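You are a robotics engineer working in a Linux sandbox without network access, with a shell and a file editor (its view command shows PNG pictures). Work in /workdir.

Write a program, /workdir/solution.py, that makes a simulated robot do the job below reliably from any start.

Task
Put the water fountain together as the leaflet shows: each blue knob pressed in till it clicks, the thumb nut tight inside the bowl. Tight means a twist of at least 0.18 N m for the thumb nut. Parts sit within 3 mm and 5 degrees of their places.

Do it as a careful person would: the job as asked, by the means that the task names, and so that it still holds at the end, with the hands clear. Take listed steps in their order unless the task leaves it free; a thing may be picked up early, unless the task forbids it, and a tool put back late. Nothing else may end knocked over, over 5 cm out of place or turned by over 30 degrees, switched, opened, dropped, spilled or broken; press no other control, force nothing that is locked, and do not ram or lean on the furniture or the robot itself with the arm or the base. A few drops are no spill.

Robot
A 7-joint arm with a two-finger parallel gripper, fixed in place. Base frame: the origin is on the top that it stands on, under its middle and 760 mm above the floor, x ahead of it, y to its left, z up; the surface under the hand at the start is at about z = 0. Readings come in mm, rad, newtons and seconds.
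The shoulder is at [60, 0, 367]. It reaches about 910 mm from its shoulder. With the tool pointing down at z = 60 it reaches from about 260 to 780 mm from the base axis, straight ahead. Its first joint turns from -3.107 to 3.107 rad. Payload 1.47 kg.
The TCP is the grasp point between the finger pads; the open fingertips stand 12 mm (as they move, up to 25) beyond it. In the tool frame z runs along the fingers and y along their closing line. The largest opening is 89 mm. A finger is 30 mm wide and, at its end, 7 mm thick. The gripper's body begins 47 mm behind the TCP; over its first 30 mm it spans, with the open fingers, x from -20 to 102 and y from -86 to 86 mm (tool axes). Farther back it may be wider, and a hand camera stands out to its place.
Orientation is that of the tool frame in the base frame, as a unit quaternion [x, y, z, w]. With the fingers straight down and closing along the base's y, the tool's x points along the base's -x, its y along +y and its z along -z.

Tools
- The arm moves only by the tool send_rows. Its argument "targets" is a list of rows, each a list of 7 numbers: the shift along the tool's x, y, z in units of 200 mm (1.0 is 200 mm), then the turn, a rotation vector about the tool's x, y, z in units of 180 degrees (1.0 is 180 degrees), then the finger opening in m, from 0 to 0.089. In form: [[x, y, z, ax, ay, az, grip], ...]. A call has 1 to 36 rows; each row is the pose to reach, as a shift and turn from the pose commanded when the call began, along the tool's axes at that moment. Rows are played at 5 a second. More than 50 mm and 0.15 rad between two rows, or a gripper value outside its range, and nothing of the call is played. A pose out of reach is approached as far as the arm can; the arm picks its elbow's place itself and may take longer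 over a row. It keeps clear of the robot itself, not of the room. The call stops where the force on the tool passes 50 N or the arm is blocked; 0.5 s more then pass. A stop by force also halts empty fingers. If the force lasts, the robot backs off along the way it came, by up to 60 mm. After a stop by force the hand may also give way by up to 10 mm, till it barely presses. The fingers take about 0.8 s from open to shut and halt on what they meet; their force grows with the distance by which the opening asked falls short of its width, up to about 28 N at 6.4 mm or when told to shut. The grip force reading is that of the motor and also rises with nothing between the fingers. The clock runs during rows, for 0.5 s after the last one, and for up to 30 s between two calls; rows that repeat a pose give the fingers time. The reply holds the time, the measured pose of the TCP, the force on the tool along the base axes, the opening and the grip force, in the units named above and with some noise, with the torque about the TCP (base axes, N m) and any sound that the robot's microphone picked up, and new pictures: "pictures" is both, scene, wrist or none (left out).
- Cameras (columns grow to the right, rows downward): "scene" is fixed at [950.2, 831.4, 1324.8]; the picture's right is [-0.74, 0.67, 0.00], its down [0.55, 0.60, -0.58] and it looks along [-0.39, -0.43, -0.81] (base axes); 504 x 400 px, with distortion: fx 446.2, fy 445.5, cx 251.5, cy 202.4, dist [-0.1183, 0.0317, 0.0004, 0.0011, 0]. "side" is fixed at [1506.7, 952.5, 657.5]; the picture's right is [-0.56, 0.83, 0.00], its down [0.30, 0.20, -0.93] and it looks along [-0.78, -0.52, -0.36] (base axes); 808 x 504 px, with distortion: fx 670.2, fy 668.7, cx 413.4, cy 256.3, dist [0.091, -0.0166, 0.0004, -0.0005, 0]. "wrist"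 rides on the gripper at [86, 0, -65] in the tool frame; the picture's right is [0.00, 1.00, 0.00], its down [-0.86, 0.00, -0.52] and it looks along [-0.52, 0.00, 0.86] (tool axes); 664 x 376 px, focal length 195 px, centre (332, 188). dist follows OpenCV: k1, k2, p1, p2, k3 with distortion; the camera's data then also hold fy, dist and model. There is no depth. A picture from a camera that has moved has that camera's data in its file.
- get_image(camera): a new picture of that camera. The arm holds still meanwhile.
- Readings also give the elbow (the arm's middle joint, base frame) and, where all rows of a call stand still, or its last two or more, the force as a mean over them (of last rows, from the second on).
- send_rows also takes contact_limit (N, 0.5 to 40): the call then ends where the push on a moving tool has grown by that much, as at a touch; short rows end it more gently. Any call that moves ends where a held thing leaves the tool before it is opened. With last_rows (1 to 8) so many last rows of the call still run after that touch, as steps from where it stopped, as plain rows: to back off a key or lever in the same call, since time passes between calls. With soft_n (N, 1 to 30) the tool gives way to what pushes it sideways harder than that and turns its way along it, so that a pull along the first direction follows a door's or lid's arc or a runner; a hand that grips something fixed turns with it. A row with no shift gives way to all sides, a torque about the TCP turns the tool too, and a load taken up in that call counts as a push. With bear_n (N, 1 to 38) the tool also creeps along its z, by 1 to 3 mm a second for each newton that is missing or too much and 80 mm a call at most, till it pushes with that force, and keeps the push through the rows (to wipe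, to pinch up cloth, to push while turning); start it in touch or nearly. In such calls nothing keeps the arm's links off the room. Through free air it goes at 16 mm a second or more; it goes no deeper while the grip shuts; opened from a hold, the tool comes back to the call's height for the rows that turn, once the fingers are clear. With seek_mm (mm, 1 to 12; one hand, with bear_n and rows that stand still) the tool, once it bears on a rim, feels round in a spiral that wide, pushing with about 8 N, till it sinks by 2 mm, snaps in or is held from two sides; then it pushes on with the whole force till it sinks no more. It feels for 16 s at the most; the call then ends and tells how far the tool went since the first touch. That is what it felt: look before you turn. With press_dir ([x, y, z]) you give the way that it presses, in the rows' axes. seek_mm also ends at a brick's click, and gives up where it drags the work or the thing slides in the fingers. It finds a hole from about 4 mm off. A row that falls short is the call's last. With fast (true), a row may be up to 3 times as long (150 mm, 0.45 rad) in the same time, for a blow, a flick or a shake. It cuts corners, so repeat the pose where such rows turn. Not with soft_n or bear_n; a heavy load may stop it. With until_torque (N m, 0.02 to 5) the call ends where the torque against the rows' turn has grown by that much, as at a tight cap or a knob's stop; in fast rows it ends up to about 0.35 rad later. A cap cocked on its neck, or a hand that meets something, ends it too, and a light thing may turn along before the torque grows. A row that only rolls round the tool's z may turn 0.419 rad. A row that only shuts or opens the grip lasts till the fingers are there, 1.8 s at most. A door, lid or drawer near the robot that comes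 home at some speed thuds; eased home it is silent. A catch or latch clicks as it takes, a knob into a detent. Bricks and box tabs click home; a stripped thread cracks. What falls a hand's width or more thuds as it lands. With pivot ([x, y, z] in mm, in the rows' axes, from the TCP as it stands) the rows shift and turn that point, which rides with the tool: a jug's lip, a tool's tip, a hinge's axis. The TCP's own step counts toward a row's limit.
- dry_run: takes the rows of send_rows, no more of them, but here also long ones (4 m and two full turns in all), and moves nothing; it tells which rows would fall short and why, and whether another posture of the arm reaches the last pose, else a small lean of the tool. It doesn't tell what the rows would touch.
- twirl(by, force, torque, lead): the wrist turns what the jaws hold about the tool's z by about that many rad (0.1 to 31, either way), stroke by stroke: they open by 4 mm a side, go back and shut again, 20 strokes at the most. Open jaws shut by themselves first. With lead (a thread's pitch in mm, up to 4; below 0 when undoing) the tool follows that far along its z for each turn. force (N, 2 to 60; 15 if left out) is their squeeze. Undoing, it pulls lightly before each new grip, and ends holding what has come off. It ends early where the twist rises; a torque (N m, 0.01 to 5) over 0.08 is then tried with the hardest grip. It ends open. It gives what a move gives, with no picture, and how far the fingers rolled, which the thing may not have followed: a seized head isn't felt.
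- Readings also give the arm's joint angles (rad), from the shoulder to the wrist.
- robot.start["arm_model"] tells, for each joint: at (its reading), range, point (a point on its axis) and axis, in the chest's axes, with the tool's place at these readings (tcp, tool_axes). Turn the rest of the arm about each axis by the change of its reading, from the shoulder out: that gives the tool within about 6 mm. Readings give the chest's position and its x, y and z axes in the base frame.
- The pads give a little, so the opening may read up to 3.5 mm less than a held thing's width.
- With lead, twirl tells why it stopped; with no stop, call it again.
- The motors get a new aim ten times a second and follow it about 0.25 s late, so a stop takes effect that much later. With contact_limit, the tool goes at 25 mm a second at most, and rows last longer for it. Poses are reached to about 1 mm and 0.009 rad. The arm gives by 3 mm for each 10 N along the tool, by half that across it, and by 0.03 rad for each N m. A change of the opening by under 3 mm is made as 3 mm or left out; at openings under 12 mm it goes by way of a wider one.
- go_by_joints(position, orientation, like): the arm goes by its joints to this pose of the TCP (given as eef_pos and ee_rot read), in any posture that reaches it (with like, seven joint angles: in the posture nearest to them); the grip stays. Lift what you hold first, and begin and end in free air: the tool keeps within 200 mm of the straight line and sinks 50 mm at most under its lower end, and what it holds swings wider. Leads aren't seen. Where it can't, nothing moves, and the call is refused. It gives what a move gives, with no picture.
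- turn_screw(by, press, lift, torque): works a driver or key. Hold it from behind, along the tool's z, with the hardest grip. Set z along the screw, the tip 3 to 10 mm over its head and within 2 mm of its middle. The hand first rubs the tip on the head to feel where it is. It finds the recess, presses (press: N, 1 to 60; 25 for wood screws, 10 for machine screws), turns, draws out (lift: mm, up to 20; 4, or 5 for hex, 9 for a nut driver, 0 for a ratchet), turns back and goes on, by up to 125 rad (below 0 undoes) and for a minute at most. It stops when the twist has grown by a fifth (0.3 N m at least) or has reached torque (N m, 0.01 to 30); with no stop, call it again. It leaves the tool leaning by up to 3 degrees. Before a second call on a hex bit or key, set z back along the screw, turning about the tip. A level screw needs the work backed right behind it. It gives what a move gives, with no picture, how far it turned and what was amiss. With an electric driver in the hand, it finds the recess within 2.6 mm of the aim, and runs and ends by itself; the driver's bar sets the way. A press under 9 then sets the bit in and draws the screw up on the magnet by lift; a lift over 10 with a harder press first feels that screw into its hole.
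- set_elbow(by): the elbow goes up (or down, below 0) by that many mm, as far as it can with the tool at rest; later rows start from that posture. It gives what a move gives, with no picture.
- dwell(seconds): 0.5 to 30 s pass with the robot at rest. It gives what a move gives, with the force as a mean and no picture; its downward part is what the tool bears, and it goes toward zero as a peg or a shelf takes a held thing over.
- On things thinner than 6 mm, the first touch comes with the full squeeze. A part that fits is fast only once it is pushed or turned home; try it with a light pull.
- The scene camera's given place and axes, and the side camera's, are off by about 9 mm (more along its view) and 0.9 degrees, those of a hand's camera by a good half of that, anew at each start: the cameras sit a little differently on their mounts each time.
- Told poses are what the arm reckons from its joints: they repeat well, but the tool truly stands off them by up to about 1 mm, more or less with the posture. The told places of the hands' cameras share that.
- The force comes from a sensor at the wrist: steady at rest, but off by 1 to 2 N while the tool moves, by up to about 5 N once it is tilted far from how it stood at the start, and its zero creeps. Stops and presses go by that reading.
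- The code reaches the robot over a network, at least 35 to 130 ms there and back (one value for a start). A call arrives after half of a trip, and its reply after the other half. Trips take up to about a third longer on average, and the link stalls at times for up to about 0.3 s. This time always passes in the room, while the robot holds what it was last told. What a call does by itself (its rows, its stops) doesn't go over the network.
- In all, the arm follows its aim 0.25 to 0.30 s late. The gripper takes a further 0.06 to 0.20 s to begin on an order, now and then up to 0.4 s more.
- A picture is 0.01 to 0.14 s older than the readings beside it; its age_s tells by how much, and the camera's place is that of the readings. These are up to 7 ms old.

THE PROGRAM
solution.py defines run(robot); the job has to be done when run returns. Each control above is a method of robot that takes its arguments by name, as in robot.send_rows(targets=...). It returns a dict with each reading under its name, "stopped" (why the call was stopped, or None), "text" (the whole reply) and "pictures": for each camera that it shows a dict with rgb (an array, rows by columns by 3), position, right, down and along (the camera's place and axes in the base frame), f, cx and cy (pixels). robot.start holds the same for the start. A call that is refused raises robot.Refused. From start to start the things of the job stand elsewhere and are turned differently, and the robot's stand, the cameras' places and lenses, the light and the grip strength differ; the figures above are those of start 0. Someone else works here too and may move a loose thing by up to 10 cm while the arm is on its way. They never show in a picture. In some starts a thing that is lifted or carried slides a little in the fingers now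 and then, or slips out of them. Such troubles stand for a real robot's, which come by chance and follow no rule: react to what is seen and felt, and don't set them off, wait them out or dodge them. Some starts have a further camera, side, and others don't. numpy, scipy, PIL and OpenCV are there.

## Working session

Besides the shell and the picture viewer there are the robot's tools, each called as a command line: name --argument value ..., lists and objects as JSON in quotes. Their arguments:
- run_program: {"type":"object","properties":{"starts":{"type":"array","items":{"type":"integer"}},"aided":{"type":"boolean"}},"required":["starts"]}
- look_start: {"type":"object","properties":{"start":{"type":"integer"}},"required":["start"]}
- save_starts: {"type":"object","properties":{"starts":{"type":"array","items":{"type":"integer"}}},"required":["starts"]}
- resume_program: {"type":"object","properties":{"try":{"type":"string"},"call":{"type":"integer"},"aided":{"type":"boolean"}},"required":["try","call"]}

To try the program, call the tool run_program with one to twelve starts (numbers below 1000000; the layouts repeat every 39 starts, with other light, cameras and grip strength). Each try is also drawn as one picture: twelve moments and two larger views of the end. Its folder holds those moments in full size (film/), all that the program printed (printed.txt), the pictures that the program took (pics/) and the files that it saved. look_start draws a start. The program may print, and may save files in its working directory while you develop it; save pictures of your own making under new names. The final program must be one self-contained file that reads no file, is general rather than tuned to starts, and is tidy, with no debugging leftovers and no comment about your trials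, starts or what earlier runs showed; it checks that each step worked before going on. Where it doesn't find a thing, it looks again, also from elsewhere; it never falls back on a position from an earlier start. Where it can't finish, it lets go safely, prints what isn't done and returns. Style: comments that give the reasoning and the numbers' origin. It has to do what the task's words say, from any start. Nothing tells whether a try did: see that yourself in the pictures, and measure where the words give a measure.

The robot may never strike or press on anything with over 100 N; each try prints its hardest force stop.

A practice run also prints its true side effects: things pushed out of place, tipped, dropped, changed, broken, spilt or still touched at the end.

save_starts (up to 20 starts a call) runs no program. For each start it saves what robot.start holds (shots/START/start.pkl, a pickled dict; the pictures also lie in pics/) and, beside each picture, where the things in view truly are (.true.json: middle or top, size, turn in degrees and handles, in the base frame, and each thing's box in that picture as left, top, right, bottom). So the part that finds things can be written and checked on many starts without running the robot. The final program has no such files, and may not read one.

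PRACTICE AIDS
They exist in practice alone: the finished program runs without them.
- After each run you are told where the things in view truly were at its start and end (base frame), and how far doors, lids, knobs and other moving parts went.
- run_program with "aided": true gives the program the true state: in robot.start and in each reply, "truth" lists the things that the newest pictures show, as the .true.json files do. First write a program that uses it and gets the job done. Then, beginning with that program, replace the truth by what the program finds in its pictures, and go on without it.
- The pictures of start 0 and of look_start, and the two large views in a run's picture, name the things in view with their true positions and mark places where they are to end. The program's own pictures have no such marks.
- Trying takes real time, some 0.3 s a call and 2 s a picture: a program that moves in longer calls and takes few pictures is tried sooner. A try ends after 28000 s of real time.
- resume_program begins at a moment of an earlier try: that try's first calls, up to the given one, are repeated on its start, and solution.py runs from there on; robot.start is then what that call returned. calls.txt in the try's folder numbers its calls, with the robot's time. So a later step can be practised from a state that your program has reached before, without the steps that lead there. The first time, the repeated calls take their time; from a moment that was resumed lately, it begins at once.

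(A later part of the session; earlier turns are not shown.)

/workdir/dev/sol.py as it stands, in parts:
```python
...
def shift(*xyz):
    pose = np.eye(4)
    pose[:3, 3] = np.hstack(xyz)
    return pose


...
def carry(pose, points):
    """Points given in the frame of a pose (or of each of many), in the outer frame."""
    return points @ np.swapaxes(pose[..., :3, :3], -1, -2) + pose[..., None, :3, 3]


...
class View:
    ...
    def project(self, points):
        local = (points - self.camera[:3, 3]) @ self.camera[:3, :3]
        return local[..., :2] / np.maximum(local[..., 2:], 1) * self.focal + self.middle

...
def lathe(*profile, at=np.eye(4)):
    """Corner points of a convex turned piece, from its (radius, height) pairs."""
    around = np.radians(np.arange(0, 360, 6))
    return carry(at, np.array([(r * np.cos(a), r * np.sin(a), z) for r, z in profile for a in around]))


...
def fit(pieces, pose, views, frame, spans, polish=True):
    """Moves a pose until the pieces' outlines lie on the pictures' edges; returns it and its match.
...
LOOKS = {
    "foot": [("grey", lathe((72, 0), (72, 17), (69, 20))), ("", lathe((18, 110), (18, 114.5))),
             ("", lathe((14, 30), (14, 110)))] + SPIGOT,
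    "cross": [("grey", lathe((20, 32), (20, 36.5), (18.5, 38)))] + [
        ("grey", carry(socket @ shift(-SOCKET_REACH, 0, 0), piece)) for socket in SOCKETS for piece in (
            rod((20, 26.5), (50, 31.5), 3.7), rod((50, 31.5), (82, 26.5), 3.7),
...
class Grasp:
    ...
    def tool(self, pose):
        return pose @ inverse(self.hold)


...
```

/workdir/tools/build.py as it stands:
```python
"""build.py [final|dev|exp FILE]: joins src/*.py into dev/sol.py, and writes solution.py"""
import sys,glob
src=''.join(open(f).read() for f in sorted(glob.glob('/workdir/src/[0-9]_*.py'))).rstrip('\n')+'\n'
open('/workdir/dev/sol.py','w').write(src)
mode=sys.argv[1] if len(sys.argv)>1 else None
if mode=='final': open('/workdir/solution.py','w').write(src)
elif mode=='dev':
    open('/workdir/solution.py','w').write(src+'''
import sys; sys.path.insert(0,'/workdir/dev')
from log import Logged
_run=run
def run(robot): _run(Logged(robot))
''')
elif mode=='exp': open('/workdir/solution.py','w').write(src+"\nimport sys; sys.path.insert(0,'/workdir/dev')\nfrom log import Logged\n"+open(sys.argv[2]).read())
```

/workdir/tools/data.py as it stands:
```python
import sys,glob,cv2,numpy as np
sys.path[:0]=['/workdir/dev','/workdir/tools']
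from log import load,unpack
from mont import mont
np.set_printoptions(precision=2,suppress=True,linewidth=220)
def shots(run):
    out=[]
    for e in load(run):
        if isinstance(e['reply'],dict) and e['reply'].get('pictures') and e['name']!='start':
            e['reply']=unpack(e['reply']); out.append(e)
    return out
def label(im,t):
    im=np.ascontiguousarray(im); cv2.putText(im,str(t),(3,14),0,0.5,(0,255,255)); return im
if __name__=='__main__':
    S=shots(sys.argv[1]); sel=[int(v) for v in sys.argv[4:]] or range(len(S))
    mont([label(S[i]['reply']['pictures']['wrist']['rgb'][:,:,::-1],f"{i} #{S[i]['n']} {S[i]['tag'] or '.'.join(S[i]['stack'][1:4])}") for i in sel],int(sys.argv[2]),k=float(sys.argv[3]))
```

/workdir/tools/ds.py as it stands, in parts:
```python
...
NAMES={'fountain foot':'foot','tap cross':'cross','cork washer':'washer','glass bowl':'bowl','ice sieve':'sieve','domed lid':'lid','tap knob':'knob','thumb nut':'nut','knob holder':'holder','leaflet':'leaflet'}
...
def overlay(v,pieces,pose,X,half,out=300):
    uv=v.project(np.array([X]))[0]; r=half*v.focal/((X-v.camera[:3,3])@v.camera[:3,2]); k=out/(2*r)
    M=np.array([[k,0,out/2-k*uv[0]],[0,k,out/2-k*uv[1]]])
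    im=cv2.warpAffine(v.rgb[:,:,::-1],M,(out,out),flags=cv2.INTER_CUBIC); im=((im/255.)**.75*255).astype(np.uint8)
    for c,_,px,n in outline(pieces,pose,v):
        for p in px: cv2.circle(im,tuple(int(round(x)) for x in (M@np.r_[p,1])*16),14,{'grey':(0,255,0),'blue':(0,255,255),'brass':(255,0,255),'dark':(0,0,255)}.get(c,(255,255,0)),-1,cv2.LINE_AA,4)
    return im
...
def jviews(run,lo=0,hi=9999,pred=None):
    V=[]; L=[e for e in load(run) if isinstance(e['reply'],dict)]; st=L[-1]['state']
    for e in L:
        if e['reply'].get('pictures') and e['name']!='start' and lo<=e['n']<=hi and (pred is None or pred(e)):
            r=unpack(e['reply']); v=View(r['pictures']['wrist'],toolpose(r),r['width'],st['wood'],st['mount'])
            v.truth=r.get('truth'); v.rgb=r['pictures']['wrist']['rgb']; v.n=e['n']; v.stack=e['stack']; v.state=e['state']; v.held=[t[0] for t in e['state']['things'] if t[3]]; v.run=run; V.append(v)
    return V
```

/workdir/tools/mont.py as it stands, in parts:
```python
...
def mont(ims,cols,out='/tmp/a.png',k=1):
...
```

View /tmp/a.png

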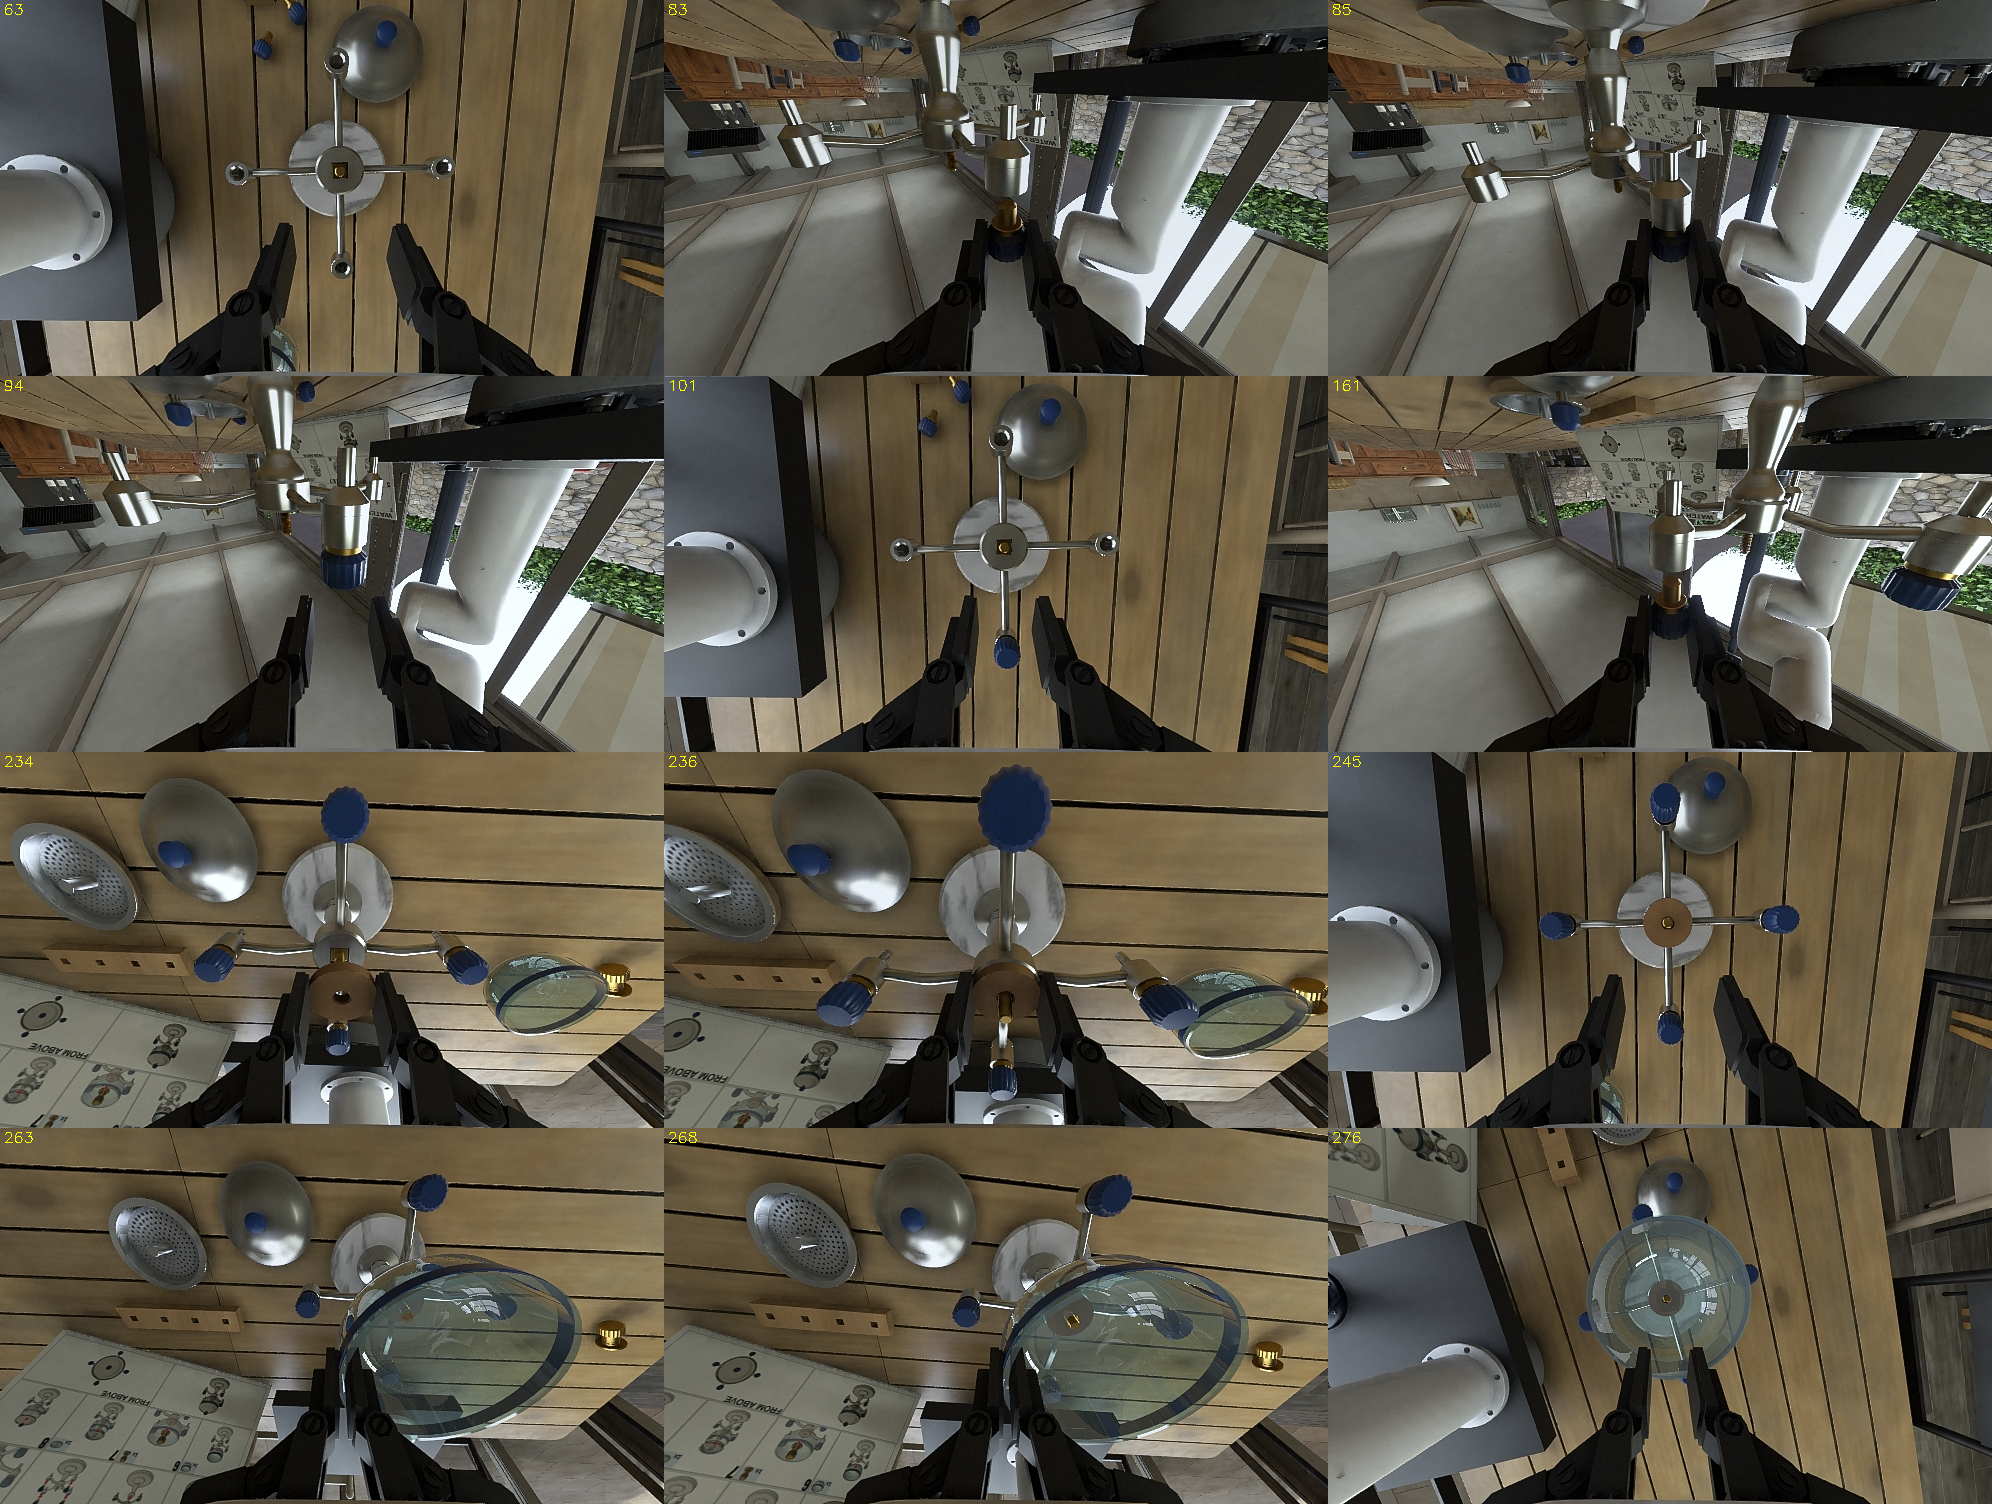

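```bash
cd /workdir; cat >> tools/ds.py <<'E'
MID={'knob':17,'nut':24.5,'cross':19,'foot':80,'washer':4,'bowl':37.5,'sieve':16,'lid':32.5,'holder':10,'leaflet':0}
def centre(k,p): return (p@shift(0,0,MID[k]))[:3,3]
def truth_near(v,k,p):
    L=[t for t in v.truth or [] if NAMES[t['name']]==k]
    return min(L,key=lambda t:np.linalg.norm(t['centre']-centre(k,p))) if L else None
E
cat > /tmp/t10.py <<'E'
import sys; sys.path.insert(0,'/workdir/tools')
from ds import *
ims=[]
for run in sorted(glob.glob('runs/01[45]_*')):
    V=jviews(run,0,999,lambda e:'seat' in e['stack'] and any(t[3] for t in e['state']['things']))
    for i,v in enumerate(V):
        k=v.held[0]; p=v.tool@v.state['hold']; t=truth_near(v,k,p)
        if 'rest' in v.stack or not(i+1<len(V) and 'rest' in V[i+1].stack): continue
        d=t['centre']-centre(k,p)
        fr=shift(centre(k,p)); fr[:3,:3]=v.tool[:3,:3]
        q=p
        for sp in ((8,.5,8,0,5,0),(3,.5,3,0,4,0)) if k=='knob' else ((1,1,10,2,2,0),(1,1,3,2,2,0)):
            q,m=fit(LOOKS[k],q,[v],fr,sp)
        R=v.tool[:3,:3]
        print(run[-7:],v.n,k,'true slide',(d@R).round(1),'t',t['tilt'],'fit',((centre(k,q)-centre(k,p))@R).round(1),'t',np.degrees(np.arccos(q[2,2])).round(1),round(float(m),2))
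        ims.append(label(overlay(v,LOOKS[k],q,centre(k,q),{'knob':25,'washer':30}.get(k,110),280),f'{run[-2:]} {v.n}'))
mont(ims,6)
E
python /tmp/t10.py
```

```text
_start2 53 cross true slide [ 1.5  0.2 -0.1] t 0 fit [ 1.3 -0.4 -1.9] t 0.4 0.4
start12 52 cross true slide [-0.5  0.4 -0.8] t 0 fit [ 0.5  0.3 -1.6] t 0.4 0.39
start12 87 knob true slide [-0.2  0.5  0.1] t 4 fit [-4.1 -0.2  6. ] t 0.4 0.27
start12 125 knob true slide [-0.1  0.2 -0.2] t 0 fit [-3.2 -0.4  4.2] t 1.4 0.26
_start2 54 cross true slide [ 1.3  0.2 -1.1] t 0 fit [ 0.8 -0.5 -2.2] t 0.5 0.41
_start2 85 knob true slide [0.7 0.2 0.4] t 2 fit [-1.8  0.5  3.1] t 2.6 0.14
_start2 123 knob true slide [ 0.4 -0.1  1. ] t 1 fit [-7.1 -0.   9. ] t 3.8 0.31
_start2 160 knob true slide [-0.9 -0.4  0.4] t 0 fit [-2.5  0.3  2.9] t 1.2 0.32
_start2 198 knob true slide [ 0.2 -0.6 -0.3] t 2 fit [-0.  -0.9  1.3] t 5.8 0.32
_start2 232 washer true slide [0.3 0.  0. ] t 0 fit [-0.1  0.2  0.1] t 1.0 0.61
_start2 261 bowl true slide [-0.3 -1.4  4.7] t 1 fit [-0.7  0.6 -5.7] t 0.6 0.17
_start5 56 cross true slide [ 1.9 -0.1  0.3] t 0 fit [ 1.2 -0.4 -0.8] t 0.4 0.4
_start5 86 knob true slide [ 1.5 -0.8  0.2] t 1 fit [-2.5  0.6  4.7] t 3.5 0.27
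_start5 121 knob true slide [ 1.1 -0.8 -0.6] t 1 fit [-2.1  0.   2.9] t 3.2 0.29
_start5 183 knob true slide [ 2.2 -0.4 -0.1] t 0 fit [-1.1 -0.2  2.9] t 6.3 0.29
_start9 54 cross true slide [ 0.3 -0.2 -0.4] t 0 fit [ 0.6  0.2 -1.6] t 0.8 0.39
_start9 83 knob true slide [ 1.3  0.1 -0.8] t 0 fit [ 0.6 -0.8 -0.1] t 2.0 0.33
_start9 121 knob true slide [0.9 0.  2.7] t 2 fit [-4.8  0.   7.6] t 1.0 0.3
_start9 161 knob true slide [ 0.4  0.4 -1. ] t 1 fit [ 0.  -0.7 -0.1] t 0.1 0.23
_start9 200 knob true slide [ 0.4 -0.3 -0.4] t 0 fit [ 1.6  0.  -0.8] t 6.5 0.32
_start9 234 washer true slide [ 0.2  0.3 -0.2] t 0 fit [ 0.   0.1 -1.2] t 0.4 0.62
_start9 263 bowl true slide [-0.1 -0.6  7.8] t 1 fit [ 1.1 -0.4  9.3] t 1.4 0.25
```

View /tmp/a.png

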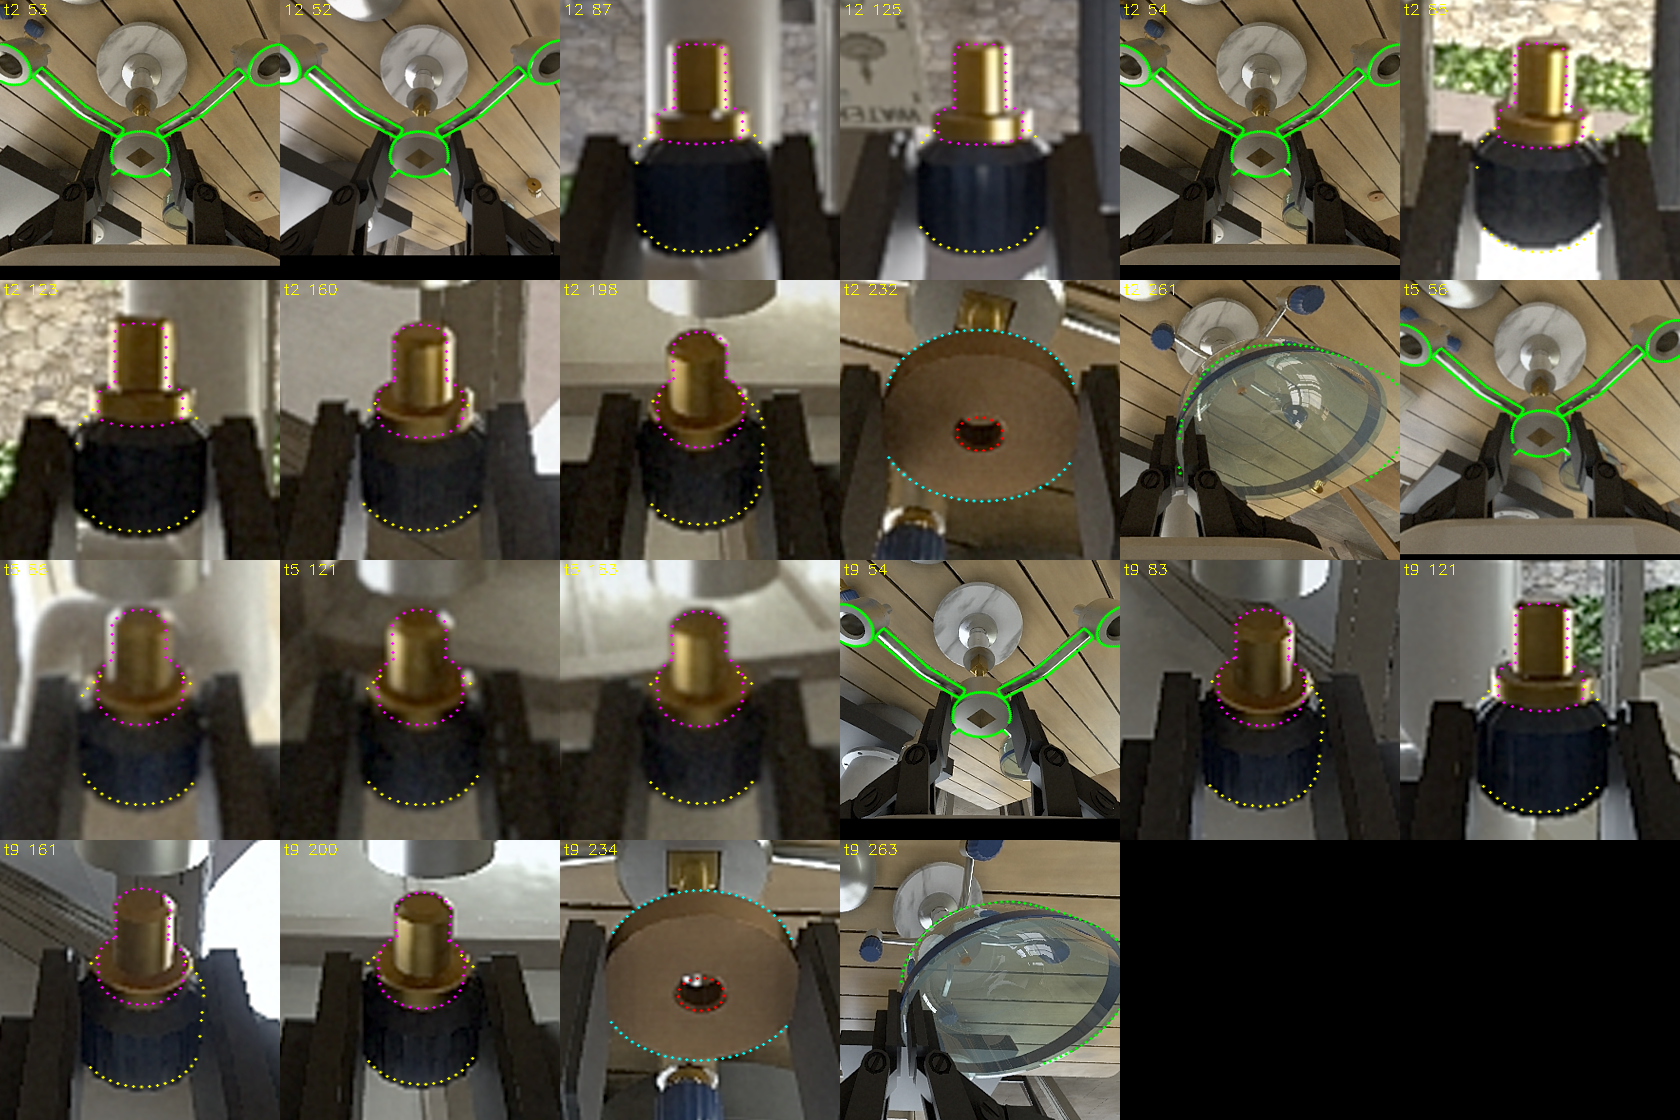

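```bash
cd /workdir; cat > /tmp/t11.py <<'E'
import sys; sys.path.insert(0,'/workdir/tools')
from ds import *
ims=[]; g=lambda a:(np.clip(a,0,1)*255).astype(np.uint8)
for run,ns in (('runs/015_start2',(253,261)),('runs/015_start9',(263,))):
    for v in jviews(run,ns[0]-6,ns[-1]):
        if not(v.n==ns[-1] or ('take' in v.stack and run.endswith('2'))): continue
        t=[t for t in v.truth if t['name']=='glass bowl'][0]; p=shift(t['centre'])@shift(0,0,-37.5)
        im=cv2.resize(v.rgb[:,:,::-1],None,fx=1,fy=1).copy()
        for r,z,c in ((64,75,(0,255,0)),(64,66,(0,255,255)),(64,58,(0,0,255))):
            for q in v.project(carry(p,lathe((r,z)))): cv2.circle(im,tuple((q*16).astype(int)),10,c,-1,cv2.LINE_AA,4)
        ims+=[im,g(v.cool/1.2)]
mont(ims,2,k=1.4)
E
python /tmp/t11.py
```

```text
(no output)
```

View /tmp/a.png

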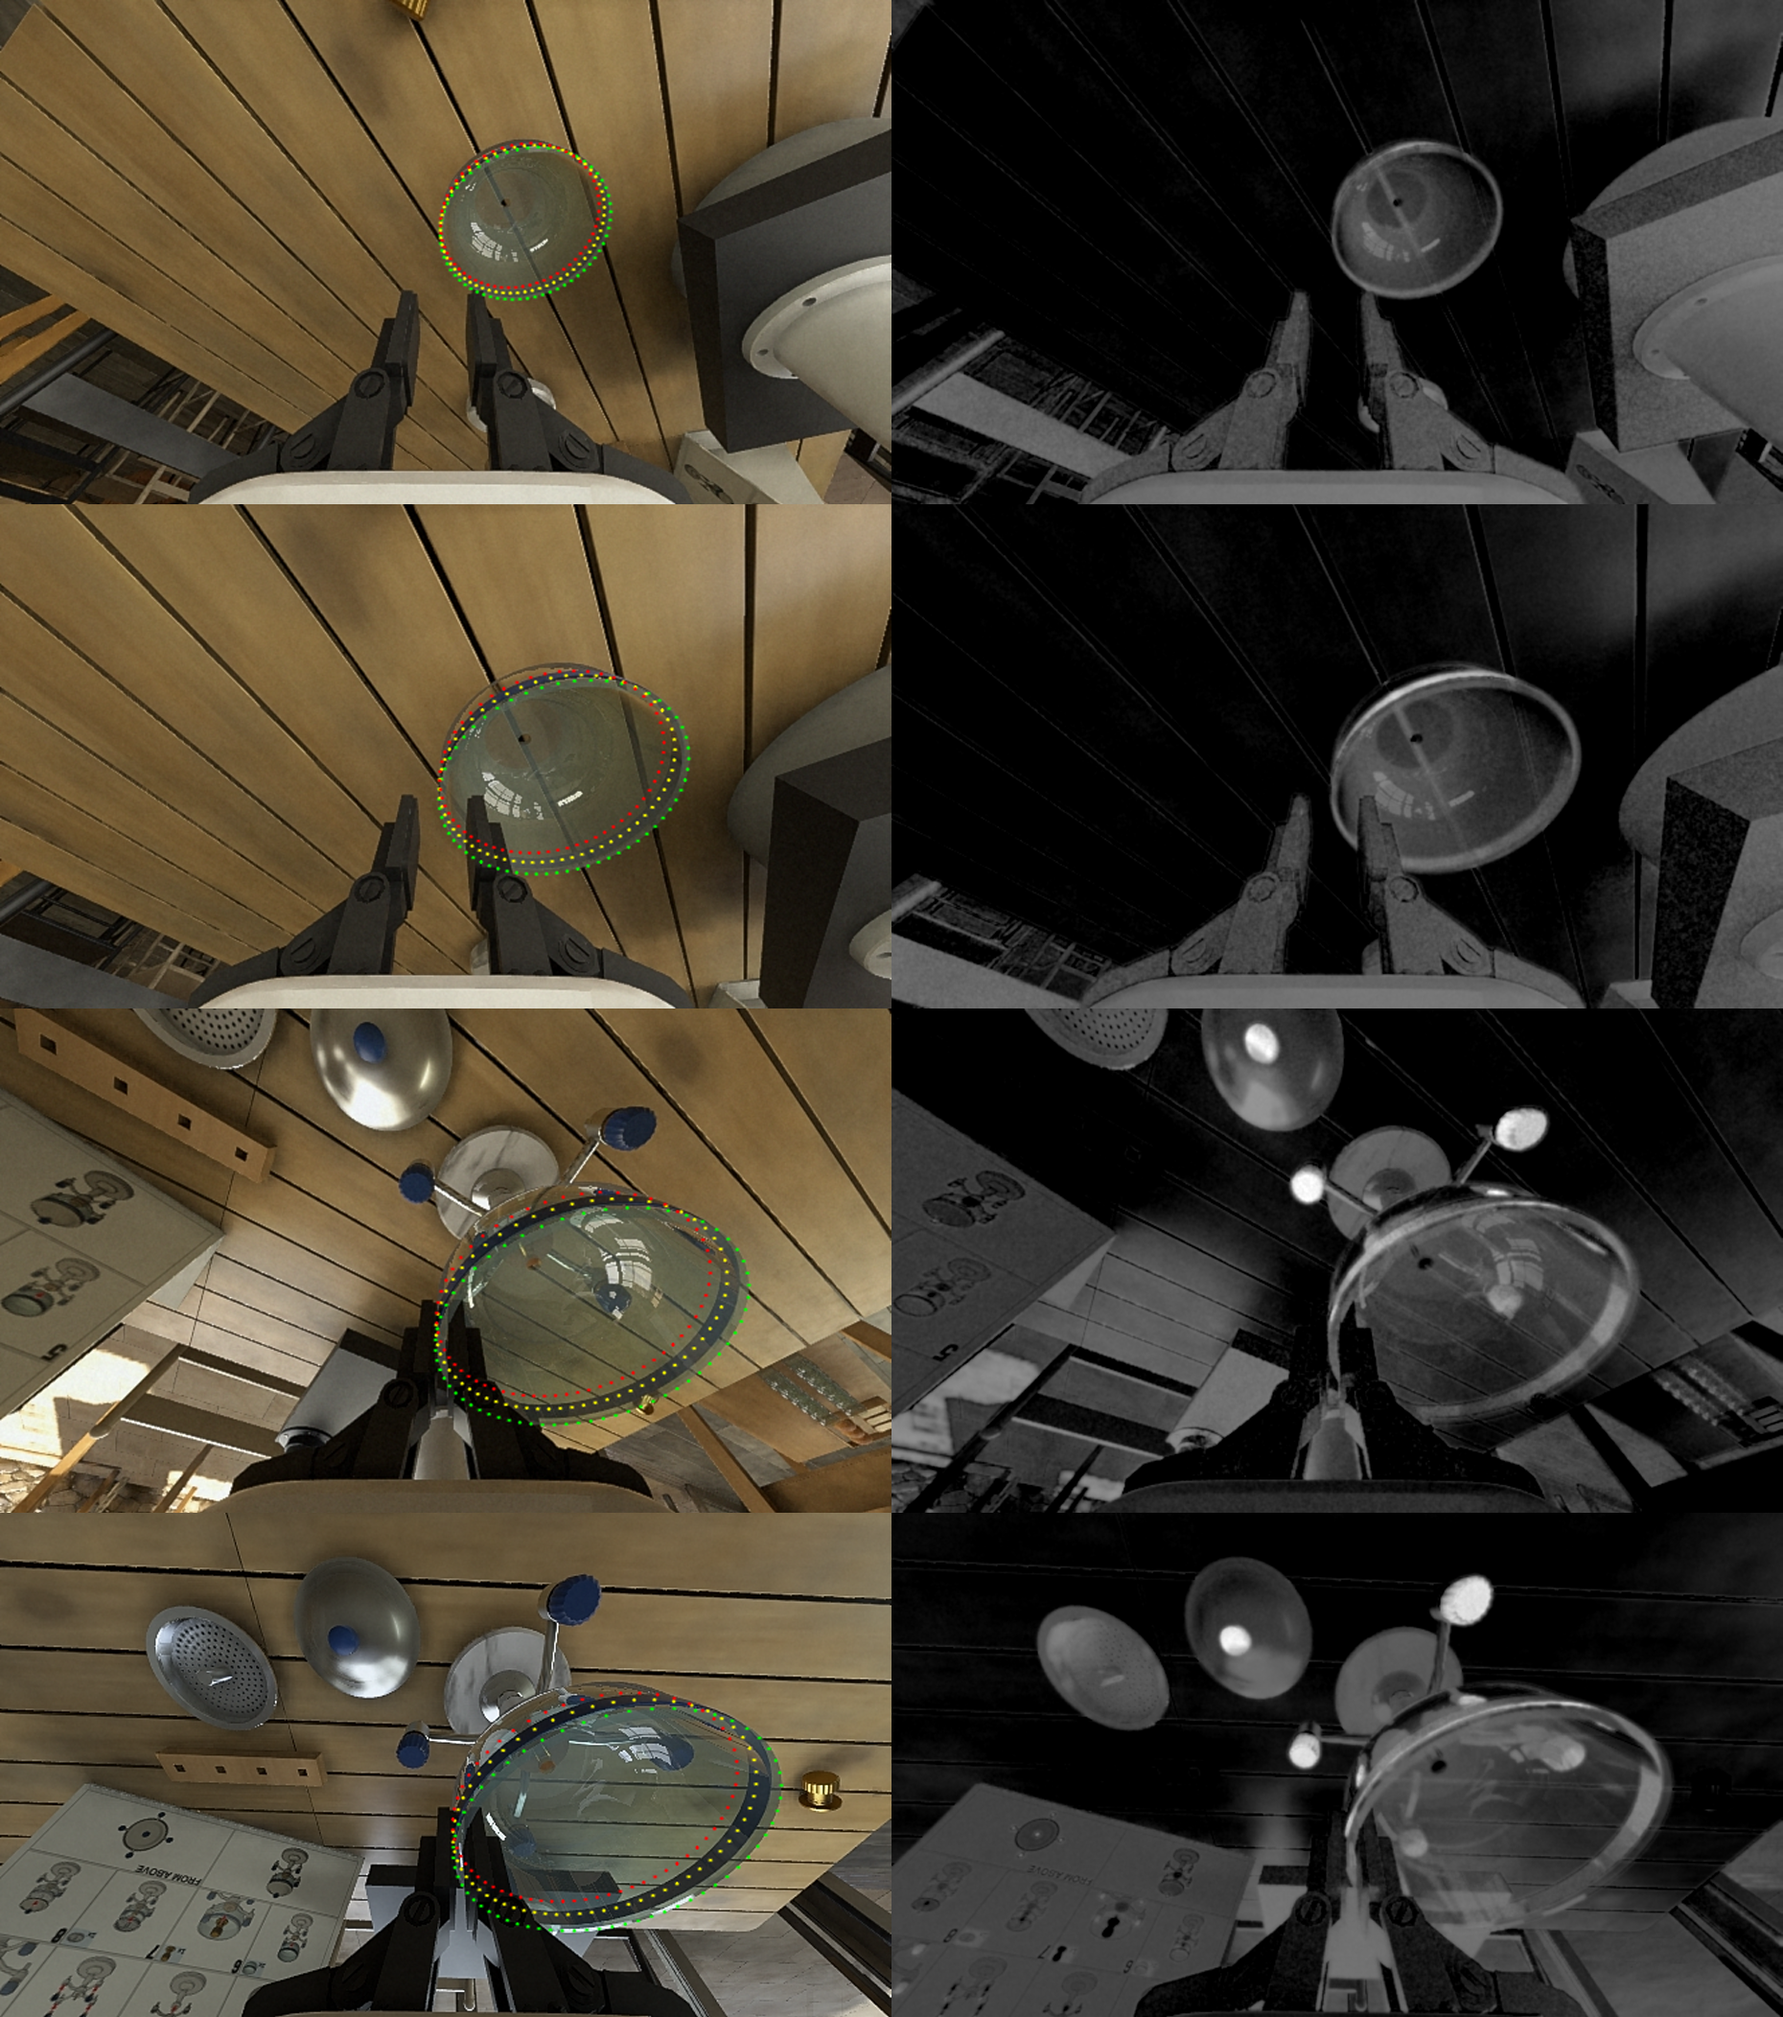

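```bash
cd /workdir && ls && wc -l src/*.py
```

```text
dev
pics
runs
shots
solution.py
src
start0
tools
   79 src/0_head.py
  107 src/1_shapes.py
  174 src/2_arm.py
  258 src/3_see.py
  167 src/4_find.py
   89 src/5_grasp.py
  168 src/6_bench.py
  231 src/7_job.py
 1273 total
```

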